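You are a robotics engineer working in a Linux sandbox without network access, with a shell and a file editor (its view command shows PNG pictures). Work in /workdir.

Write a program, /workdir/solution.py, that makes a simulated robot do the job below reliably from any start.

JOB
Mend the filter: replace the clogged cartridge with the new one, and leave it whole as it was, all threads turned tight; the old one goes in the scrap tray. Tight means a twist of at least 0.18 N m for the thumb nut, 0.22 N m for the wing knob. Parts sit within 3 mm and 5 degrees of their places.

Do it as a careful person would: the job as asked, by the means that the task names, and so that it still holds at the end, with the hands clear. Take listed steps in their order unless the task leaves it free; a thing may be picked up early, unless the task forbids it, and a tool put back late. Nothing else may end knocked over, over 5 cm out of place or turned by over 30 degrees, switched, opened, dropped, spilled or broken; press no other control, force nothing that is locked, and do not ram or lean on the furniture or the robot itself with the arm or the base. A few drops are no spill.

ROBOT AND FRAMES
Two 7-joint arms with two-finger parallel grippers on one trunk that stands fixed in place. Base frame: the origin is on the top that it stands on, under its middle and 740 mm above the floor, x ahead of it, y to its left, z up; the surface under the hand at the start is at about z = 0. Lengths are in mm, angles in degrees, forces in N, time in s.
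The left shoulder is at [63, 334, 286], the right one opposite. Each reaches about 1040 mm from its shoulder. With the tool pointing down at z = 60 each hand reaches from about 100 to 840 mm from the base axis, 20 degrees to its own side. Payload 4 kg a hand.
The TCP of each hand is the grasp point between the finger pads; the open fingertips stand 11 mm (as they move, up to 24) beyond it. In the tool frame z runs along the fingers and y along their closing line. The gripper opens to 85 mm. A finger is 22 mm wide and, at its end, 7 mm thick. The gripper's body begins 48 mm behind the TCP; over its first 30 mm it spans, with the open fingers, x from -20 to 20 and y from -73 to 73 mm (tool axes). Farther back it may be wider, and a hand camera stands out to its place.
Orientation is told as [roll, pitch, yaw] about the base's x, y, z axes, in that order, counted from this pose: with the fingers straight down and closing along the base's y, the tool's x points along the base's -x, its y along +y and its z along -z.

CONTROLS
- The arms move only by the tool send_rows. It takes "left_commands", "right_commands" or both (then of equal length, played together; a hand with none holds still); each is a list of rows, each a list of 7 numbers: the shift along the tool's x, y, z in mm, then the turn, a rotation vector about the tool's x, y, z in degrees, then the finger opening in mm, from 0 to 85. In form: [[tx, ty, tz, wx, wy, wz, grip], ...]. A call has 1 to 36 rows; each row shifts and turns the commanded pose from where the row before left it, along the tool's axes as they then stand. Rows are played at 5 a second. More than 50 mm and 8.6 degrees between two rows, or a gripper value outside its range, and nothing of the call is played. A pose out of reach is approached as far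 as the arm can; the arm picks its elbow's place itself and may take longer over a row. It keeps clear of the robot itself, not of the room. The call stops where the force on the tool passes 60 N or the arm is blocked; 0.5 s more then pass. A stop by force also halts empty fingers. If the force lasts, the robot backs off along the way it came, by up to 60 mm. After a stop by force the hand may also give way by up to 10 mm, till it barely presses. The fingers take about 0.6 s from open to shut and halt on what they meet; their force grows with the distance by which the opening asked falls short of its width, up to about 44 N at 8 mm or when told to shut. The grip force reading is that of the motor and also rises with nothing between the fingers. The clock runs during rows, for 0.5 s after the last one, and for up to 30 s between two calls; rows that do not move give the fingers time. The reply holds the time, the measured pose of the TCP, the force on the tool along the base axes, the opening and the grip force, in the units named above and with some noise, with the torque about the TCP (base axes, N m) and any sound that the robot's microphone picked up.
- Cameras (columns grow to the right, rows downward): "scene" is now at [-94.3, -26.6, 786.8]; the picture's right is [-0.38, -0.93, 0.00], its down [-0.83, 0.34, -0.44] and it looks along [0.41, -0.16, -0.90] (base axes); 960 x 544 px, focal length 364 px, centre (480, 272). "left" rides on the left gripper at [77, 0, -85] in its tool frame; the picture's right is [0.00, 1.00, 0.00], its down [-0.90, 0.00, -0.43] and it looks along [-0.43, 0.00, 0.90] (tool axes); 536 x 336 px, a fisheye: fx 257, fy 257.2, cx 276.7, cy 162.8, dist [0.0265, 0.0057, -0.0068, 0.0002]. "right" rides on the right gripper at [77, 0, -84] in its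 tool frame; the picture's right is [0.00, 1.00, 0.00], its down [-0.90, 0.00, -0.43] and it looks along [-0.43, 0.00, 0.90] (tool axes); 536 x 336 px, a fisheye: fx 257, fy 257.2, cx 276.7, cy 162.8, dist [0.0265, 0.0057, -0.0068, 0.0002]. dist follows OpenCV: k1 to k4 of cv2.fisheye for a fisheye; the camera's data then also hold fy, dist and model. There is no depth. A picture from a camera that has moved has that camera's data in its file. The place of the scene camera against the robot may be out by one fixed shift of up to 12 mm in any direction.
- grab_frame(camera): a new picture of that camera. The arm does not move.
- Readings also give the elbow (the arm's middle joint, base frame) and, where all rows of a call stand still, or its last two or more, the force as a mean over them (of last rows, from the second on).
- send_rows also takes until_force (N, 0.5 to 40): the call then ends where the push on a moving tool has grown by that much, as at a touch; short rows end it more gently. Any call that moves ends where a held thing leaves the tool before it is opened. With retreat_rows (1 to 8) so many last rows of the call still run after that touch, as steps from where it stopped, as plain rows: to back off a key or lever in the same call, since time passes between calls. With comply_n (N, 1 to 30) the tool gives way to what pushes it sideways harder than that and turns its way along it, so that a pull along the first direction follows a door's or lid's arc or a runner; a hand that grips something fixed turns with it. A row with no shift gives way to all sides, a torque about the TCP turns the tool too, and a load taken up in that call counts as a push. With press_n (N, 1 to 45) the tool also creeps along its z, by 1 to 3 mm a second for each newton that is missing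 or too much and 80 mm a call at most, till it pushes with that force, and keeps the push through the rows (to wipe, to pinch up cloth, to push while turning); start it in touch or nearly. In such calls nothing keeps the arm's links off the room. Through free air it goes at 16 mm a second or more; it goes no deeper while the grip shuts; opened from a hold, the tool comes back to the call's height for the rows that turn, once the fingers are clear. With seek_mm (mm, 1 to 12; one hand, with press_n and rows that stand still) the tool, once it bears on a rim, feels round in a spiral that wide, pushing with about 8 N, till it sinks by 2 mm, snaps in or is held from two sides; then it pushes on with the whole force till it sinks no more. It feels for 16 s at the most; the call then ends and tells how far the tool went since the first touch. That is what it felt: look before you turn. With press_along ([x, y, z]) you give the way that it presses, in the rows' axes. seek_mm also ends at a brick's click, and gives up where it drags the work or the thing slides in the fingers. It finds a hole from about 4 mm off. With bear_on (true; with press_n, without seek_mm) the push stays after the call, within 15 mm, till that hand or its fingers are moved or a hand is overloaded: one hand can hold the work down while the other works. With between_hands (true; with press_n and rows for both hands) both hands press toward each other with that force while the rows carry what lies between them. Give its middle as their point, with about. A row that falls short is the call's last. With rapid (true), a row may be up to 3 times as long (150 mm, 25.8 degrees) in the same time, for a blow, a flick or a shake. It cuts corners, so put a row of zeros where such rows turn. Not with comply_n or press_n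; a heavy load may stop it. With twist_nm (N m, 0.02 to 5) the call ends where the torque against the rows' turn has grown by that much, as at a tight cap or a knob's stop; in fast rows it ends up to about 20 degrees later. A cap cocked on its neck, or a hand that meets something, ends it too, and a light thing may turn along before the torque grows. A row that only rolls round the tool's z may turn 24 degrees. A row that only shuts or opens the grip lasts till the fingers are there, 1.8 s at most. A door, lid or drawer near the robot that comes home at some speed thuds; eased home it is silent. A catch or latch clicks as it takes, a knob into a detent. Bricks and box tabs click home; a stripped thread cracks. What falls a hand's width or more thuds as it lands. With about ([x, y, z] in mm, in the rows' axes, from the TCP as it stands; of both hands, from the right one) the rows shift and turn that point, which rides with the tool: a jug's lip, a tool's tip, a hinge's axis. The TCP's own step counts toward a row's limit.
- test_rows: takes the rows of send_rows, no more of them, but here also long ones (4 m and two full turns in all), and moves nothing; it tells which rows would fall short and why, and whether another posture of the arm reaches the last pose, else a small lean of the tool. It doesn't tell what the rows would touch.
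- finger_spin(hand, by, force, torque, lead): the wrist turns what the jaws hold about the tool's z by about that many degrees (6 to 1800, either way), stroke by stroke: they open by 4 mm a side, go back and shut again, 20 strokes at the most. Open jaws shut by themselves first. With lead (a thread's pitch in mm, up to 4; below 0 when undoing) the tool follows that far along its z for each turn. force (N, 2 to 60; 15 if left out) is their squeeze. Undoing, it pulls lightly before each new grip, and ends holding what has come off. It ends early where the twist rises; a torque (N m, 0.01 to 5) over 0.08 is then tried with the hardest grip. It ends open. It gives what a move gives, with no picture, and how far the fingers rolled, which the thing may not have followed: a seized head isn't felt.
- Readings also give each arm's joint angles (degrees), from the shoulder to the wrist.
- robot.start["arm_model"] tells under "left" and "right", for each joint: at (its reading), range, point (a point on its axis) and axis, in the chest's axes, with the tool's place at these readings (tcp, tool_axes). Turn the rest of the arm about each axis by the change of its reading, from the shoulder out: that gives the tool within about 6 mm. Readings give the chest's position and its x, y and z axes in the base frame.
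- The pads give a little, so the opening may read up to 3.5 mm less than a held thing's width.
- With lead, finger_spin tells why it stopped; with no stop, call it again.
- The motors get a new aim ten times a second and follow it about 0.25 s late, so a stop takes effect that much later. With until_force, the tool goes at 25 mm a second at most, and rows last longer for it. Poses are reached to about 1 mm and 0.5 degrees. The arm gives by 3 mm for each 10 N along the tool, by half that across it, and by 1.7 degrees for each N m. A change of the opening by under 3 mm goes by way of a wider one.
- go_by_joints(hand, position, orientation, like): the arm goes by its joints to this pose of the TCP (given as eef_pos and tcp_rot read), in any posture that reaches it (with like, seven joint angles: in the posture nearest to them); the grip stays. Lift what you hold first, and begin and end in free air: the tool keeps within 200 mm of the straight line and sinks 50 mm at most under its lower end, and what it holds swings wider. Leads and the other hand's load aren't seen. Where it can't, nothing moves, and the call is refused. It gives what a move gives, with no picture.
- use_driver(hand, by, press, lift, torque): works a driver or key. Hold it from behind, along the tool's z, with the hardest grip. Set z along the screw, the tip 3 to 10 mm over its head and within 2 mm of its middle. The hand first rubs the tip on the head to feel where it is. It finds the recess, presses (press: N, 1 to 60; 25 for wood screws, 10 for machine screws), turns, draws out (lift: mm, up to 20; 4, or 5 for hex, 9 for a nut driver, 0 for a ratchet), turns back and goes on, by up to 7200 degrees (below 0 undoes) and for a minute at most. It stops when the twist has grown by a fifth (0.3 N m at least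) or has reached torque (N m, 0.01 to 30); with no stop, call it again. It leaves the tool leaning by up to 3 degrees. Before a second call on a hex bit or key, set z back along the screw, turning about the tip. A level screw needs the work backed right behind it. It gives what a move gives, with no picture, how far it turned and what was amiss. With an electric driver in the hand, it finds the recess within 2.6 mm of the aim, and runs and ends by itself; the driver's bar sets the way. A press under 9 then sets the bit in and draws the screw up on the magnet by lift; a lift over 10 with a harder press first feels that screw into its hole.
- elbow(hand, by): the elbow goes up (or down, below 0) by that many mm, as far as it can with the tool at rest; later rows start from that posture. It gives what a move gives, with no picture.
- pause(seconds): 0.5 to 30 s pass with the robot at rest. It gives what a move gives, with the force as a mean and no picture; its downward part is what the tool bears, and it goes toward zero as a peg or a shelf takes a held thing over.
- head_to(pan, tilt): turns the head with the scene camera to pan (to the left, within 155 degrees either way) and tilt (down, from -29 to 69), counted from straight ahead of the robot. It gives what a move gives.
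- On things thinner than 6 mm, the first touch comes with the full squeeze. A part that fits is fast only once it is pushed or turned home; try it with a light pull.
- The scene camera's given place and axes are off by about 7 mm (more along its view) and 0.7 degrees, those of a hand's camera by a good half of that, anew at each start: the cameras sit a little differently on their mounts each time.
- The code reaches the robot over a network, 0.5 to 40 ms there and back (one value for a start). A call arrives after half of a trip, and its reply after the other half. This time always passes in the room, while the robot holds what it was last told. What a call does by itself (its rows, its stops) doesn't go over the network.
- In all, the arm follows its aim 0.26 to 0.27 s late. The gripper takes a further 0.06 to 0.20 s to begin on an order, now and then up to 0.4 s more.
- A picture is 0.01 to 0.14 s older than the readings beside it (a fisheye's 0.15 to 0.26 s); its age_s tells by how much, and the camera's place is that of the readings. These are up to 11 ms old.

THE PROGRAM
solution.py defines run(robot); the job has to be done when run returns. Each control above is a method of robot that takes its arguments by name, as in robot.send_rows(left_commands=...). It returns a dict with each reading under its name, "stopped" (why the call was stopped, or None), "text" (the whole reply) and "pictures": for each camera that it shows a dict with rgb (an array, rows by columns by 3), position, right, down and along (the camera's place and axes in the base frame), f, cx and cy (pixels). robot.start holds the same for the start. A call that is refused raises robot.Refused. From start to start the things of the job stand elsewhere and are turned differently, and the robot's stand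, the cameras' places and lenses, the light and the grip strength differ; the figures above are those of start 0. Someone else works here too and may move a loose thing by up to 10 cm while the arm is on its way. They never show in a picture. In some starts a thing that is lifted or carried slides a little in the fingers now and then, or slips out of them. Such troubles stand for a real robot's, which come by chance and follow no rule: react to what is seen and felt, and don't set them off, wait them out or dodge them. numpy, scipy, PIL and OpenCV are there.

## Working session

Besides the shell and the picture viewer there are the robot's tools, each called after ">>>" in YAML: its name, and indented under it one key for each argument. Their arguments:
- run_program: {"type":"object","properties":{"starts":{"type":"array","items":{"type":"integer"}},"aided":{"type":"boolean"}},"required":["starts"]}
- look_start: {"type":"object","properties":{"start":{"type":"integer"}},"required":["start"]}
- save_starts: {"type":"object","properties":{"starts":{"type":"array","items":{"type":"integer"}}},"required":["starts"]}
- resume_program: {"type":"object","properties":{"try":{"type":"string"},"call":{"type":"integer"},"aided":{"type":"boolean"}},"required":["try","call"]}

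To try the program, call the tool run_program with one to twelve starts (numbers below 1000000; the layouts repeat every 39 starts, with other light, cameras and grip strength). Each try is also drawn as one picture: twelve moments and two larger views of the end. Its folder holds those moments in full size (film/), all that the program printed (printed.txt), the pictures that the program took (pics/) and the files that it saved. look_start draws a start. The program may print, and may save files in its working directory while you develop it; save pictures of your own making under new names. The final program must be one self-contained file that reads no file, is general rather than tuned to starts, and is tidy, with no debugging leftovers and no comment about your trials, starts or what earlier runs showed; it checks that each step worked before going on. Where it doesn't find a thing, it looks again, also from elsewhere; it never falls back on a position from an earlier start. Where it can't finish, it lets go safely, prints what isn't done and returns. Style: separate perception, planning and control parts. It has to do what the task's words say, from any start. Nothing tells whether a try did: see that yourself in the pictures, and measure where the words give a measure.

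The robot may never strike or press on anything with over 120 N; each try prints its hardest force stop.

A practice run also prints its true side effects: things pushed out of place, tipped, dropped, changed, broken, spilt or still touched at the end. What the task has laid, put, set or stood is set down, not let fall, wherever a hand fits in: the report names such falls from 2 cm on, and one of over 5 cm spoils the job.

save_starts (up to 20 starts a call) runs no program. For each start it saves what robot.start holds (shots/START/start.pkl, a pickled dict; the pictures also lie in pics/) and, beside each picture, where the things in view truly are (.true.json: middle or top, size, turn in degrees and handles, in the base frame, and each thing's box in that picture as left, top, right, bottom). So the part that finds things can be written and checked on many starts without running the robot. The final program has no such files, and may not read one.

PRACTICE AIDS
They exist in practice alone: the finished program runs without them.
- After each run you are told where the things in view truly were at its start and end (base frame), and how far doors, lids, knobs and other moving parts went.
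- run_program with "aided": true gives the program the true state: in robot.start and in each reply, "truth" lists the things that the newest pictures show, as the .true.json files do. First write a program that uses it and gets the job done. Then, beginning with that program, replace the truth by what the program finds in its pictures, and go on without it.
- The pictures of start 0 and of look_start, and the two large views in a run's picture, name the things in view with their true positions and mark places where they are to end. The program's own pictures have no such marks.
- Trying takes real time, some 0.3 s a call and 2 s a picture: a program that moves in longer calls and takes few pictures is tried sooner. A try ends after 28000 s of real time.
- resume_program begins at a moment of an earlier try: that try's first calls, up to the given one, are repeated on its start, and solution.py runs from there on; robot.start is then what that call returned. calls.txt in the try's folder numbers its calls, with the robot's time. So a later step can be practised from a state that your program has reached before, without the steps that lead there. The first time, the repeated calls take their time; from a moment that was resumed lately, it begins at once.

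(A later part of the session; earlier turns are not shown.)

View /workdir/pics/m1.png

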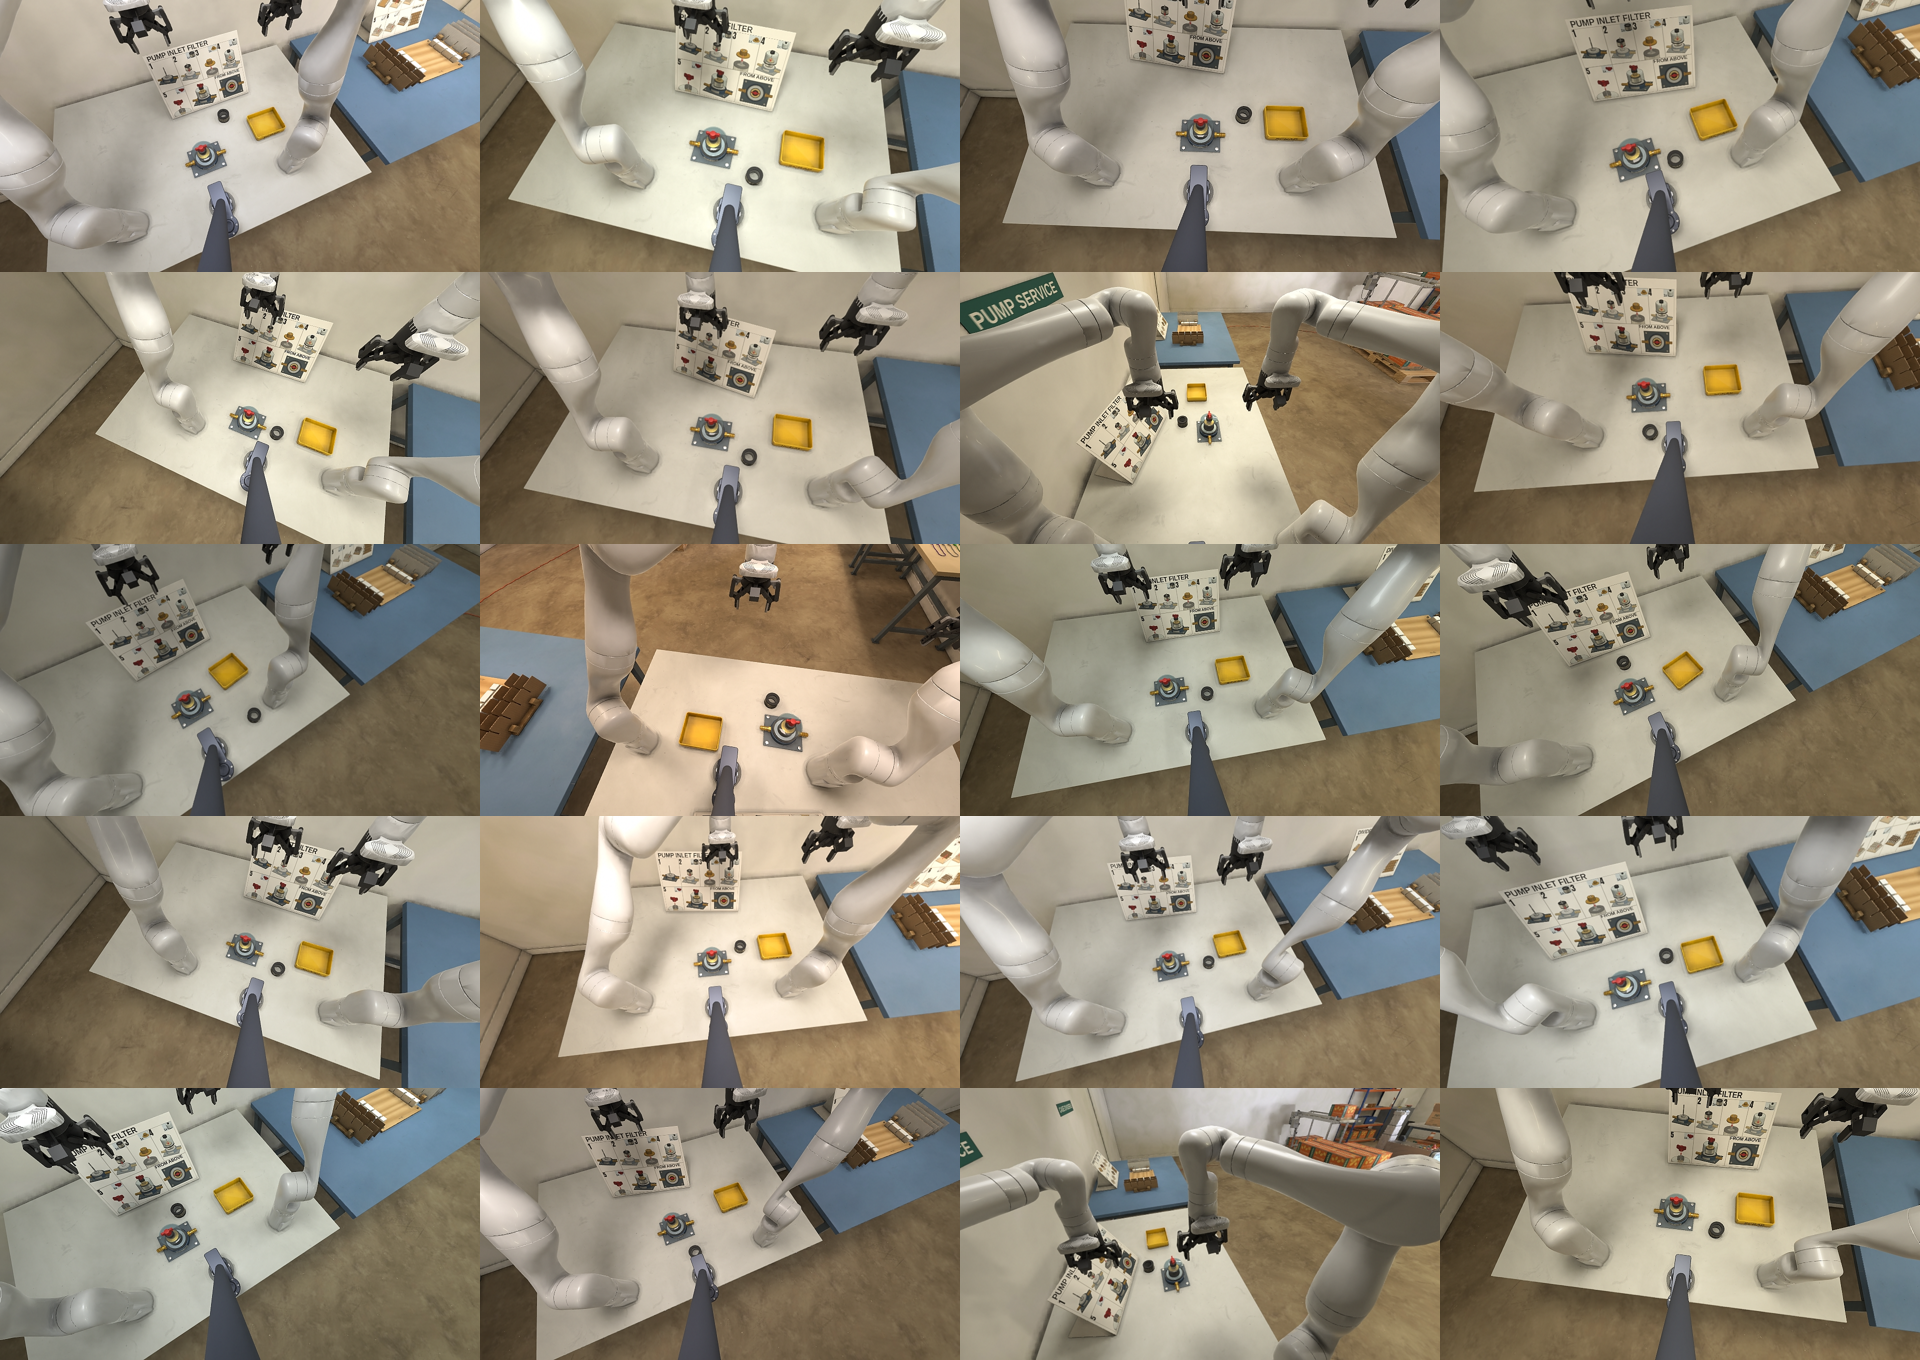

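View /workdir/pics/m2.png

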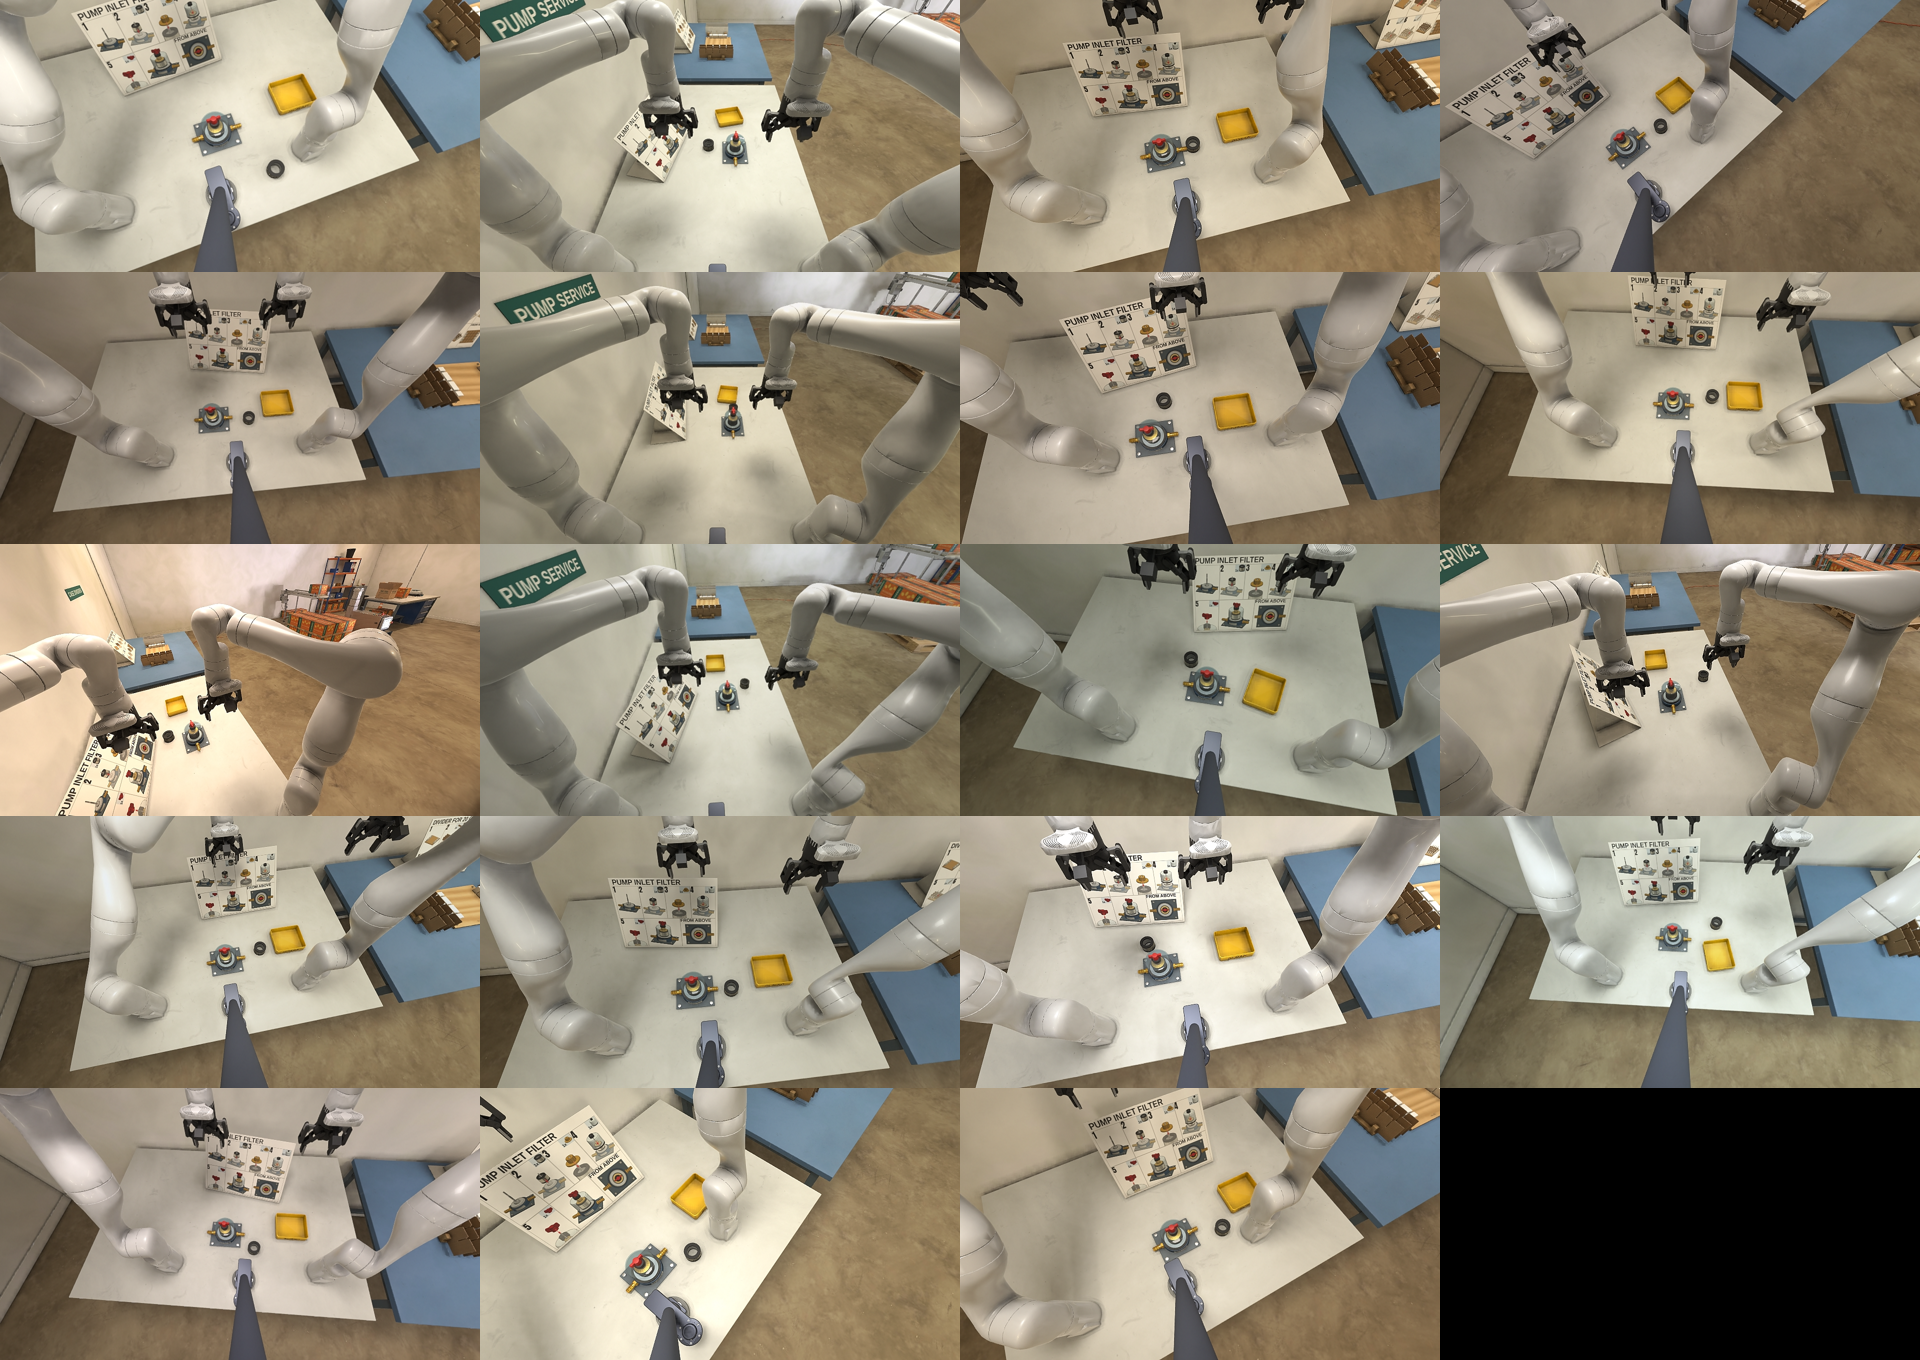

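View /workdir/pics/z.png

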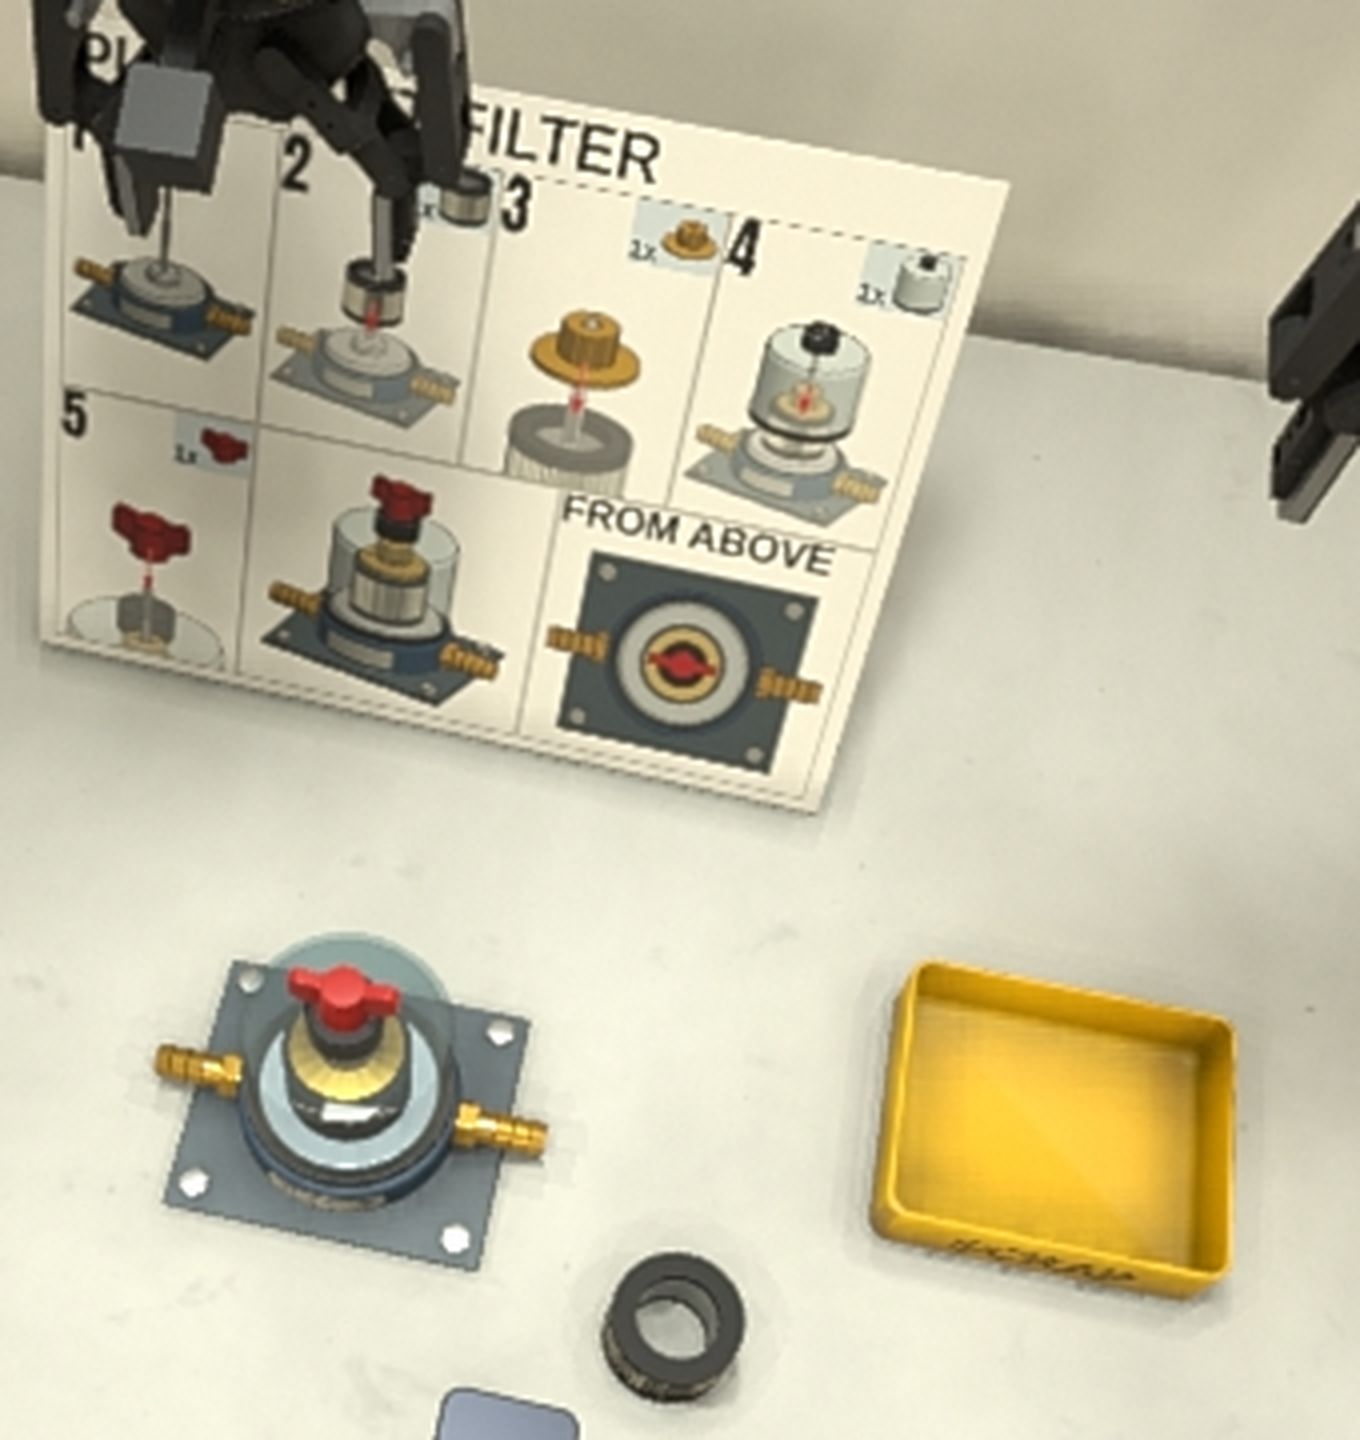

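```bash
cd /workdir; cat > lib0.py <<'E'
import numpy as np, pickle
from scipy.spatial.transform import Rotation as Rot
from PIL import Image
R0=np.diag([-1.,1,-1])
def rot(r,p,y): return Rot.from_euler('xyz',[r,p,y],degrees=True).as_matrix()@R0
def brief(r,h):
    return f"t={r['clock']} p={r[h+'_eef_pos']} r={r[h+'_tcp_rot']} F={r[h+'_contact_force']} T={r[h+'_wrist_torque']} gap={r[h+'_finger_gap']} gf={r[h+'_gripper_force']} q={r[h+'_joint angles']} stop={r['stopped']}"
def extra(r):
    return [l for l in r['text'].split('\n') if not l.startswith(('left_','right_','chest','head','clock'))]
class Arm:
    def __init__(s,robot,h):
        s.robot=robot; s.h=h; s.r=robot.start; s.grip=85.; s.n=0
    @property
    def p(s): return np.array(s.r[s.h+'_eef_pos'])
    @property
    def R(s): return rot(*s.r[s.h+'_tcp_rot'])
    def rows(s,p,R,step=40,ang=8):
        p0,Rc=s.p,s.R
        w=Rot.from_matrix(Rc.T@R).as_rotvec()
        n=int(max(1,np.ceil(np.linalg.norm(p-p0)/step),np.ceil(np.degrees(np.linalg.norm(w))/ang)))
        out=[]
        for i in range(n):
            t=Rc.T@(p-p0)/n
            out.append([*map(float,t),*map(float,np.degrees(w)/n),float(s.grip)])
            Rc=Rc@Rot.from_rotvec(w/n).as_matrix()
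        return out
    def send(s,rows,**k):
        for i in range(0,len(rows),36):
            s.r=s.robot.send_rows(**{s.h+'_commands':rows[i:i+36]},**k)
            print('send',k,brief(s.r,s.h),extra(s.r),list(s.r.get('pictures',{})))
            if s.r['stopped']: break
        return s.r
    def move(s,p,R=None,step=40,**k):
        return s.send(s.rows(np.array(p,float),s.R if R is None else R,step),**k)
    def setgrip(s,g):
        s.grip=g; return s.send([[0,0,0,0,0,0,g]])
    def call(s,name,**k):
        s.r=getattr(s.robot,name)(**k); print(name,k,brief(s.r,s.h),extra(s.r)); return s.r
    def snap(s,name,cam=None):
        cam=cam or s.h
        r=s.robot.grab_frame(camera=cam)
        pic=r['pictures'][cam]
        pickle.dump({'pic':pic,'r':{k:v for k,v in r.items() if k!='pictures'}},open(name+'.pkl','wb'))
        Image.fromarray(np.asarray(pic['rgb'])).save(name+'.png')
        return pic
def truth(r,name):
    for t in r['truth']:
        if t['name']==name and 'centre' in t: return t
E
cat > exp.py <<'E'
def run(robot):
    print(robot.start.keys()); print(robot.start['truth'])
    print([m for m in dir(robot) if not m.startswith('_')])
    A=Arm(robot,'left')
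    c=np.array([215.,0,0])
    A.move([215,0,330],rot(0,0,0))
    A.snap('a0')
    A.move([215,0,220],rot(0,0,0))
    A.snap('a1')
    A.move([215,0,170],rot(0,0,0))
    A.snap('a2')
    print(A.r.keys()); 
    A.move([215,0,220],rot(0,0,0))
    A.move([215,0,220],rot(0,0,-90))
    A.snap('a3')
    A.move([215,0,165],rot(0,0,-90))
    A.snap('a4')
    A.move([215,100,200],rot(0,0,-90))
    A.move([215,80,130],rot(-40,0,0)@R0.T@rot(0,0,-90))
    A.snap('a5')
    A.snap('s5','scene')
    A.move([215,100,200],rot(0,0,-90))
    A.move([389,-147,200],rot(0,0,-90))
    A.snap('a6')
    A.move([389,-147,90],rot(0,0,-90))
    A.snap('a7')
    print(A.r['text'])
E
cat lib0.py exp.py > solution.py
```

```text
(no output)
```

>>> run_program:
  starts: [0]
  aided: true

```text
start 0: the program ran to its end; ended at 19 s after 20 calls; force stops 0; side effects: none; picture: runs/004_start0/film.png
truly, at the start (base frame, mm): new cartridge middle [389.0, -147.0, 20.0], turned -105.0 degrees; filter bowl middle [215.0, 0.0, 72.0], turned -90.0 degrees; thumb nut middle [215.0, 0.0, 84.0], turned -90.0 degrees; wing knob middle [215.0, 0.0, 128.0], turned -90.0 degrees; clogged cartridge middle [215.0, 0.0, 55.0], turned -90.0 degrees; scrap tray top [270.0, -320.0, 4.0], turned -90.0 degrees; leaflet middle [579.0, -115.0, 133.0], turned -89.0 degrees; scrap tray middle [270.0, -320.0, 20.0], turned -90.0 degrees
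truly, at the end (base frame, mm): new cartridge middle [389.0, -147.0, 20.0], turned -105.0 degrees; filter bowl middle [215.0, 0.0, 72.0], turned -90.0 degrees; thumb nut middle [215.0, 0.0, 84.0], turned -90.0 degrees; wing knob middle [215.0, 0.0, 128.0], turned -90.0 degrees; clogged cartridge middle [215.0, 0.0, 55.0], turned -90.0 degrees; scrap tray top [270.0, -320.0, 4.0], turned -90.0 degrees; leaflet middle [579.0, -115.0, 133.0], turned -89.0 degrees; scrap tray middle [270.0, -320.0, 20.0], turned -90.0 degrees
, 64.5, 175.2] stop=None ["left joints allow a turn about the tool's z of: [40.0, -360.0]"] []
send {} t=10.1 p=[213.4, 1.1, 165.3] r=[-0.1, 0.3, -89.8] F=[-0.5, 0.0, -0.1] T=[0.04, 0.01, 0.0] gap=85.1 gf=0.0 q=[17.6, 38.1, -71.9, 112.4, 41.6, 61.8, 161.7] stop=None ["left joints allow a turn about the tool's z of: [50.0, -360.0]"] []
send {} t=11.4 p=[217.8, 100.9, 198.5] r=[0.3, -0.3, -90.0] F=[-0.4, -0.1, -0.3] T=[0.02, 0.0, 0.01] gap=85.1 gf=0.1 q=[-7.8, 41.0, -98.6, 123.1, 43.8, 70.5, 159.1] stop=None ["left joints allow a turn about the tool's z of: [50.0, -360.0]"] []
send {} t=13.3 p=[217.2, 84.4, 151.7] r=[-0.5, -27.8, -90.0] F=[0.5, -0.2, 0.7] T=[0.02, -0.04, 0.02] gap=85.1 gf=0.1 q=[-30.7, 35.6, -89.6, 144.9, 61.7, 20.8, 162.7] stop=None ['left hand out of reach, approached as far as the arm can: row 4 (row 4: joint 4 at its end (1 is at the shoulder); short by 8.0 mm and 4.0 degrees)', "left joints allow a turn about the tool's z of: [30.0, -360.0]"] []
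send {} t=15.4 p=[215.3, 100.3, 200.8] r=[0.1, -0.2, -89.8] F=[-0.2, 0.5, 0.2] T=[0.03, -0.02, -0.02] gap=85.1 gf=0.0 q=[-9.3, 34.6, -94.1, 122.8, 38.5, 65.5, 166.0] stop=None ["left joints allow a turn about the tool's z of: [50.0, -360.0]"] []
send {} t=17.9 p=[382.9, -148.4, 197.3] r=[0.0, 0.2, -90.3] F=[0.4, -1.1, 0.6] T=[0.02, 0.07, 0.02] gap=85.1 gf=0.1 q=[28.1, 69.6, -93.3, 64.5, 72.7, 101.7, 175.4] stop=None ["left joints allow a turn about the tool's z of: [0.0, -360.0]"] []
send {} t=19.4 p=[389.6, -149.1, 91.5] r=[-0.1, 0.2, -89.9] F=[0.2, -0.8, -0.3] T=[0.02, 0.01, 0.02] gap=85.1 gf=0.0 q=[26.0, 78.1, -89.1, 71.5, 78.3, 93.1, 172.2] stop=None ["left joints allow a turn about the tool's z of: [0.0, -360.0]"] []
clock: 19.4
left_eef_pos: [389.6, -149.1, 91.5]
left_tcp_rot: [-0.1, 0.2, -89.9]
left_contact_force: [0.2, -0.8, -0.3]
left_wrist_torque: [0.02, 0.01, 0.02]
left_finger_gap: 85.1
left_gripper_force: 0.0
left_joint angles: [26.0, 78.1, -89.1, 71.5, 78.3, 93.1, 172.2]
left_elbow: [432.9, 158.8, 379.2]
right_eef_pos: [438.5, -398.2, 370.3]
right_tcp_rot: [0.0, 0.0, 0.0]
right_contact_force: [0.1, -0.4, 0.2]
right_wrist_torque: [-0.01, 0.01, 0.0]
right_finger_gap: 85.3
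right_gripper_force: 0.0
right_joint angles: [37.5, 14.1, 62.8, 85.6, -12.5, 87.9, -155.0]
right_elbow: [151.6, -273.8, 694.6]
left joints allow a turn about the tool's z of: [0.0, -360.0]
chest position: [0.0, -0.0, 285.7]
chest axes: [[1.0, 0.0, 0.0], [0.0, 1.0, 0.0], [0.0, 0.0, 1.0]]
head pan, tilt: [-22.0, 63.9]
```

```bash
cd /workdir; ls runs/004_start0 runs/004_start0/*/; cut -c1-420 runs/004_start0/printed.txt | head -14; cat runs/004_start0/calls.txt | cut -c1-200 | head -8
cat > mont.py <<'E'
import sys
from PIL import Image
def mont(files,out,cols=2,scale=1.5):
    ims=[Image.open(f).convert('RGB') for f in files]
    w,h=int(536*scale),int(336*scale)
    W=Image.new('RGB',(w*cols,h*((len(ims)+cols-1)//cols)))
    for i,m in enumerate(ims): W.paste(m.resize((w,h),Image.LANCZOS),((i%cols)*w,(i//cols)*h))
    W.save(out)
if __name__=='__main__':
    mont(sys.argv[3:],'pics/m.png',int(sys.argv[1]),float(sys.argv[2]))
E
python3 mont.py 2 1.6 $(find runs/004_start0 -name 'a?.png' | sort)
```

```text
runs/004_start0:
a0.pkl
a0.png
a1.pkl
a1.png
a2.pkl
a2.png
a3.pkl
a3.png
a4.pkl
a4.png
a5.pkl
a5.png
a6.pkl
a6.png
a7.pkl
a7.png
calls.txt
film
film.png
pics
printed.txt
s5.pkl
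s5.png
solution.py

runs/004_start0/film/:
00_0s.png
01_0s.png
02_6s.png
03_6s.png
04_11s.png
05_11s.png
06_14s.png
07_14s.png
08_19s.png
09_19s.png
10_19s.png
11_19s.png

runs/004_start0/pics/:
000_left.json
000_left.png
000_right.json
000_right.png
000_scene.json
000_scene.png
002_left.json
002_left.png
004_left.json
004_left.png
006_left.json
006_left.png
010_left.json
010_left.png
012_left.json
012_left.png
016_left.json
016_left.png
017_scene.json
017_scene.png
020_left.json
020_left.png
023_left.json
023_left.png
dict_keys(['stopped', 'text', 'clock', 'left_eef_pos', 'left_tcp_rot', 'left_contact_force', 'left_wrist_torque', 'left_finger_gap', 'left_gripper_force', 'left_joint angles', 'left_elbow', 'right_eef_pos', 'right_tcp_rot', 'right_contact_force', 'right_wrist_torque', 'right_finger_gap', 'right_gripper_force', 'right_joint angles', 'right_elbow', 'chest position', 'chest axes', 'head pan, tilt', 'truth', 'pictures', 
[{'name': 'new cartridge', 'centre': [389.0, -147.0, 20.0], 'size': [56.0, 56.0, 40.0], 'yaw': -105.0, 'tilt': 0, 'foot_top_z': [0.0, 40.0]}, {'name': 'filter bowl', 'centre': [215.0, 0.0, 72.0], 'size': [91.0, 91.0, 88.0], 'yaw': -90.0, 'tilt': 0, 'foot_top_z': [28.0, 116.0]}, {'name': 'thumb nut', 'centre': [215.0, 0.0, 84.0], 'size': [49.0, 49.0, 19.0], 'yaw': -90.0, 'tilt': 0, 'foot_top_z': [75.0, 94.0]}, {'name'
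['Refused', 'start']
send {} t=2.2 p=[214.6, -1.1, 330.6] r=[0.0, -0.1, 0.0] F=[-0.4, -1.2, 0.9] T=[0.03, 0.01, 0.01] gap=85.1 gf=0.1 q=[54.4, 8.3, -12.2, 93.3, 1.9, 78.5, 113.1] stop=None ["left joints allow a turn about the tool's z of: [60.0, -290.0]"] []
send {} t=3.5 p=[212.9, -0.3, 219.5] r=[0.1, 0.0, 0.0] F=[-0.9, -1.0, 0.4] T=[0.02, -0.03, -0.02] gap=85.1 gf=0.1 q=[56.8, 13.9, -10.1, 108.2, 2.9, 58.3, 112.0] stop=None ["left joints allow a turn about the tool's z of: [70.0, -340.0]"] []
send {} t=4.6 p=[213.6, 1.6, 169.8] r=[0.1, 0.0, 0.0] F=[-0.3, 0.2, 0.7] T=[0.01, 0.01, 0.0] gap=85.1 gf=0.2 q=[56.6, 18.1, -10.3, 113.5, 4.2, 48.8, 110.9] stop=None ["left joints allow a turn about the tool's z of: [140.0, -340.0]"] []
dict_keys(['stopped', 'text', 'clock', 'left_eef_pos', 'left_tcp_rot', 'left_contact_force', 'left_wrist_torque', 'left_finger_gap', 'left_gripper_force', 'left_joint angles', 'left_elbow', 'right_eef_pos', 'right_tcp_rot', 'right_contact_force', 'right_wrist_torque', 'right_finger_gap', 'right_gripper_force', 'right_joint angles', 'right_elbow', "left joints allow a turn about the tool's z of", 'chest position', 'ch
send {} t=5.7 p=[215.8, -0.3, 220.9] r=[-0.1, -0.1, 0.0] F=[-0.9, 0.3, 0.1] T=[0.02, 0.01, -0.02] gap=85.1 gf=0.0 q=[55.4, 13.9, -11.3, 108.0, 3.2, 58.4, 112.0] stop=None ["left joints allow a turn about the tool's z of: [70.0, -340.0]"] []
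send {} t=8.8 p=[217.1, -0.5, 219.1] r=[-0.1, -0.3, -90.0] F=[0.1, 0.1, 0.6] T=[0.0, 0.03, 0.02] gap=85.1 gf=0.0 q=[16.2, 28.1, -68.1, 107.0, 28.8, 64.5, 175.2] stop=None ["left joints allow a turn about the tool's z of: [40.0, -360.0]"] []
send {} t=10.1 p=[213.4, 1.1, 165.3] r=[-0.1, 0.3, -89.8] F=[-0.5, 0.0, -0.1] T=[0.04, 0.01, 0.0] gap=85.1 gf=0.0 q=[17.6, 38.1, -71.9, 112.4, 41.6, 61.8, 161.7] stop=None ["left joints allow a turn about the tool's z of: [50.0, -360.0]"] []
send {} t=11.4 p=[217.8, 100.9, 198.5] r=[0.3, -0.3, -90.0] F=[-0.4, -0.1, -0.3] T=[0.02, 0.0, 0.01] gap=85.1 gf=0.1 q=[-7.8, 41.0, -98.6, 123.1, 43.8, 70.5, 159.1] stop=None ["left joints allow a turn about the tool's z of: [50.0, -360.0]"] []
send {} t=13.3 p=[217.2, 84.4, 151.7] r=[-0.5, -27.8, -90.0] F=[0.5, -0.2, 0.7] T=[0.02, -0.04, 0.02] gap=85.1 gf=0.1 q=[-30.7, 35.6, -89.6, 144.9, 61.7, 20.8, 162.7] stop=None ['left hand out of reach, approached as far as the arm can: row 4 (row 4: joint 4 at its end (1 is at the shoulder); short by 8.0 mm and 4.0 degrees)', "left joints allow a turn about the tool's z of: [30.0, -360.0]"] []
send {} t=15.4 p=[215.3, 100.3, 200.8] r=[0.1, -0.2, -89.8] F=[-0.2, 0.5, 0.2] T=[0.03, -0.02, -0.02] gap=85.1 gf=0.0 q=[-9.3, 34.6, -94.1, 122.8, 38.5, 65.5, 166.0] stop=None ["left joints allow a turn about the tool's z of: [50.0, -360.0]"] []
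send {} t=17.9 p=[382.9, -148.4, 197.3] r=[0.0, 0.2, -90.3] F=[0.4, -1.1, 0.6] T=[0.02, 0.07, 0.02] gap=85.1 gf=0.1 q=[28.1, 69.6, -93.3, 64.5, 72.7, 101.7, 175.4] stop=None ["left joints allow a turn about the tool's z of: [0.0, -360.0]"] []
1 2.2 s send_rows
2 2.2 s grab_frame
3 3.5 s send_rows
4 3.5 s grab_frame
5 4.6 s send_rows
6 4.6 s grab_frame
7 5.7 s send_rows
8 8.8 s send_rows
```

View /workdir/pics/m.png

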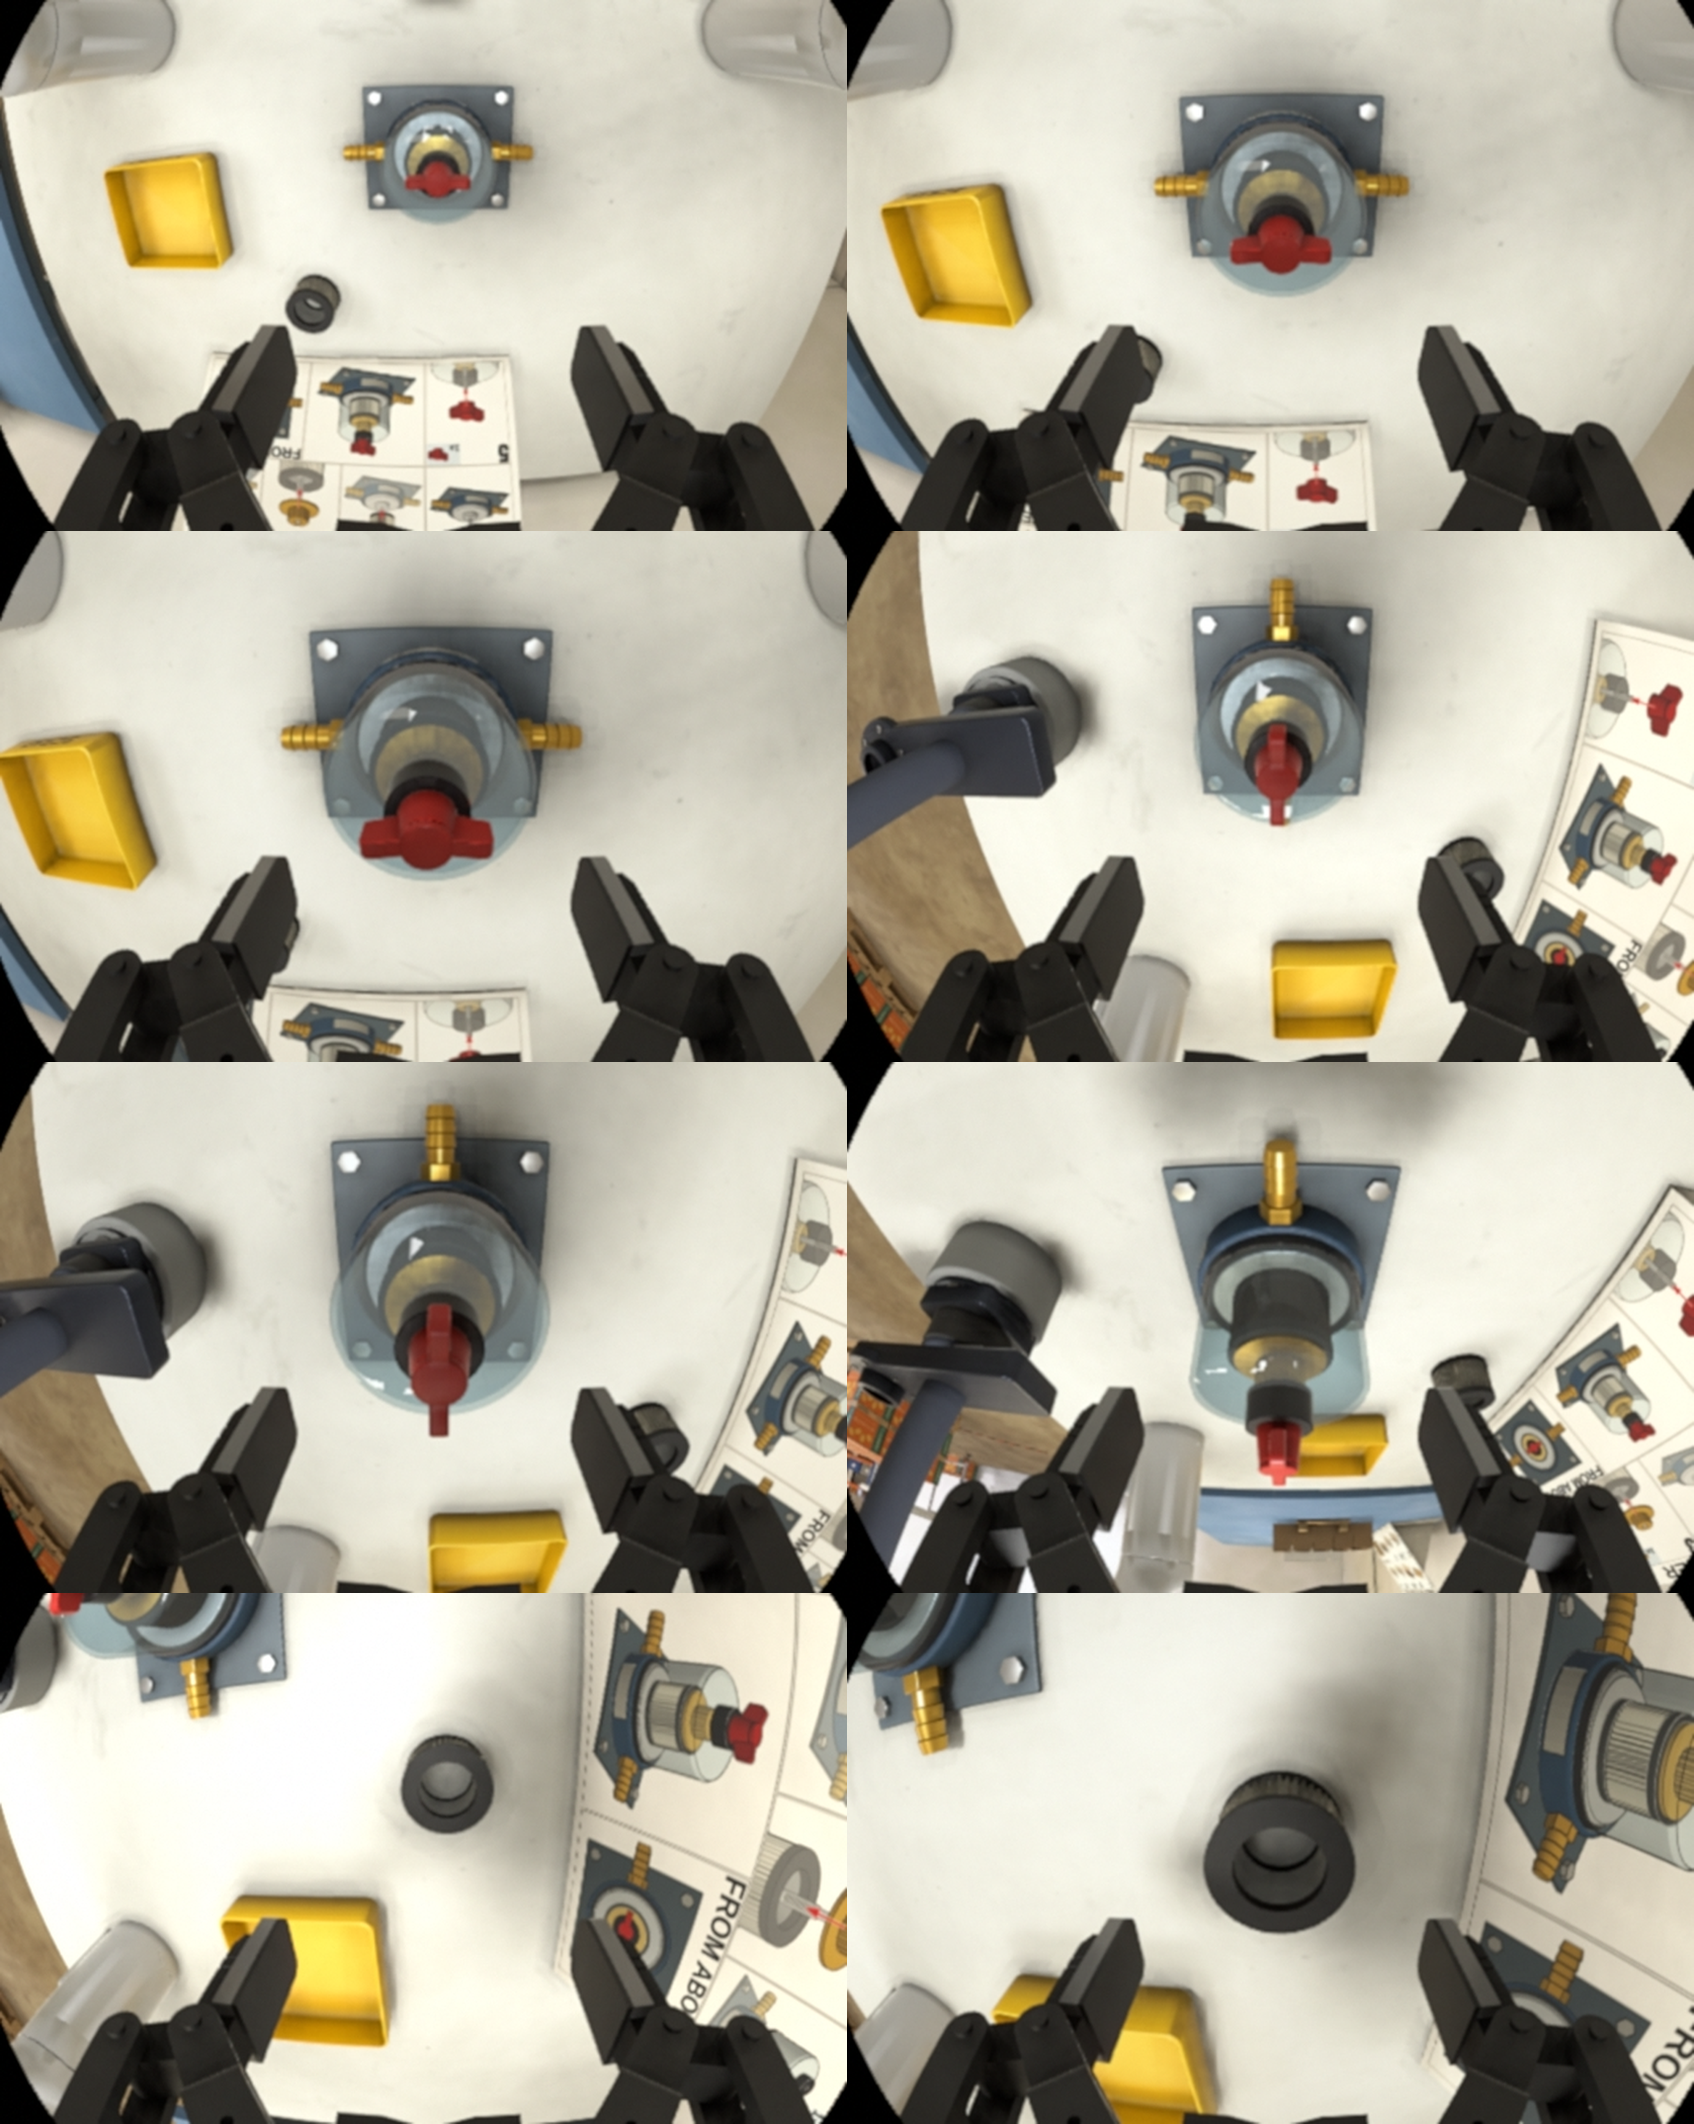

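View /workdir/runs/004_start0/film.png

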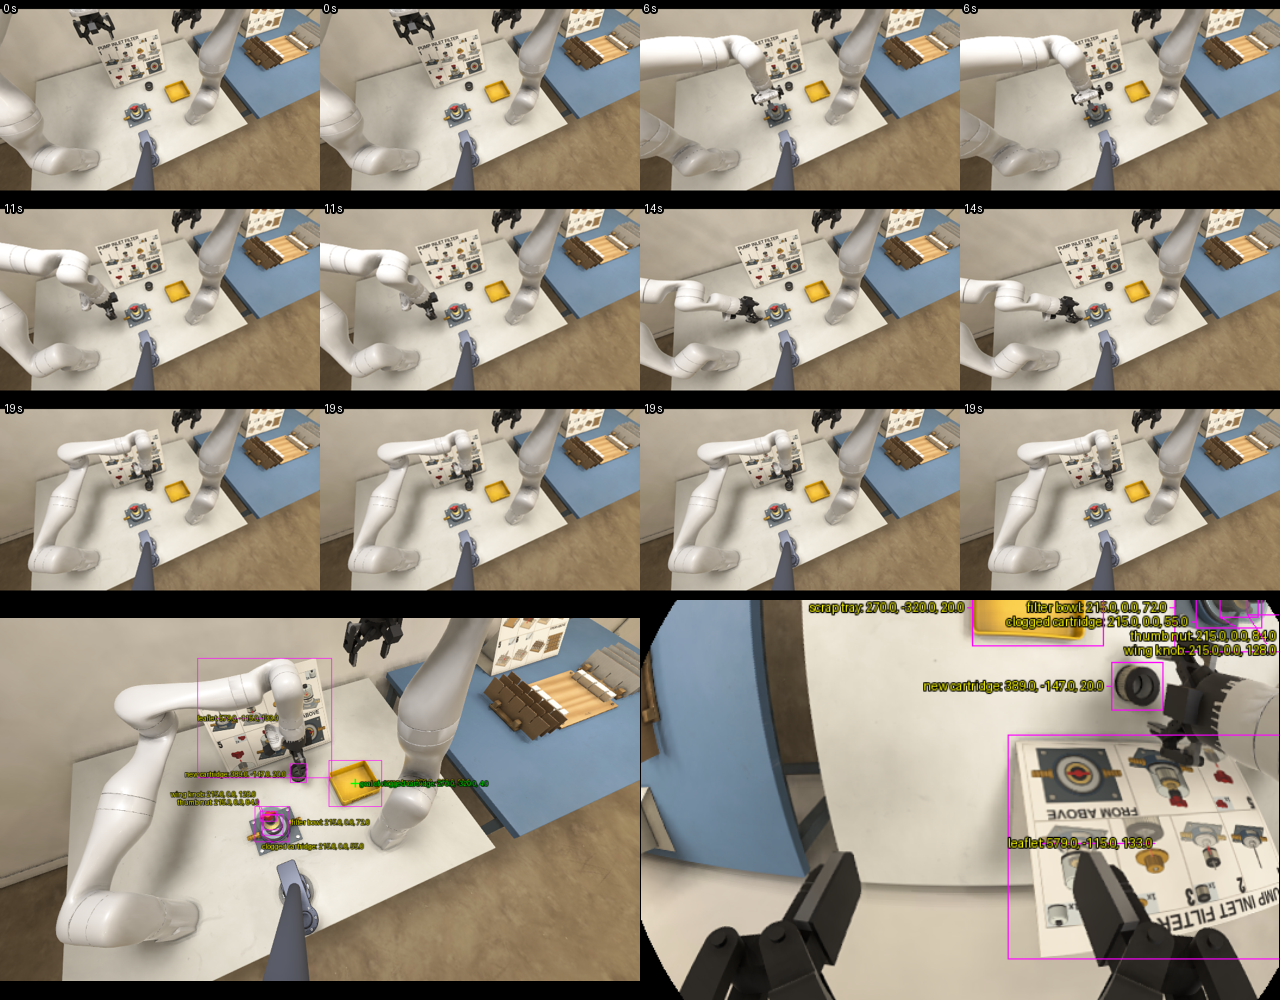

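```bash
cd /workdir; cat >> lib0.py <<'E'
def tr(r,*names):
    return [(t['name'],t['centre'],t['yaw'],t['tilt']) for t in r['truth'] if 'centre' in t and (not names or t['name'] in names)]
E
sed -i "s/if not l.startswith(('left_','right_','chest','head','clock'))/if not l.startswith(('left_','right_','chest','head','clock','left joints','right joints'))/" lib0.py
cat > exp.py <<'E'
def run(robot):
    A=Arm(robot,'left')
    R=rot(0,0,-90)
    A.move([215,0,330],rot(0,0,0))
    A.move([215,0,200],R)
    A.move([215,0,170],R)
    for i in range(3): A.move([215,0,170],R)
    A.send([[0,0,0,0,0,0,85]]*5)
    A.call('pause',seconds=1)
    for i in range(3): A.send([[0.5,0,0,0,0,0,85]])
    for i in range(3): A.send([[-0.5,0,0,0,0,0,85]])
    A.setgrip(50)
    A.move([215,0,143],R,step=10)
    A.move([215,0,143],R,step=10)
    A.setgrip(0)
    A.snap('a0'); print(tr(A.r,'wing knob'))
    for i in range(8):
        A.send([[0,0,0,0,0,-6,0]]*5); print(tr(A.r,'wing knob'))
        if i==0: A.snap('a1')
    A.snap('a2')
    A.setgrip(70)
    r=robot.grab_frame(camera='left');print(tr(r,'wing knob'))
E
cat lib0.py exp.py > solution.py
```

```text
(no output)
```

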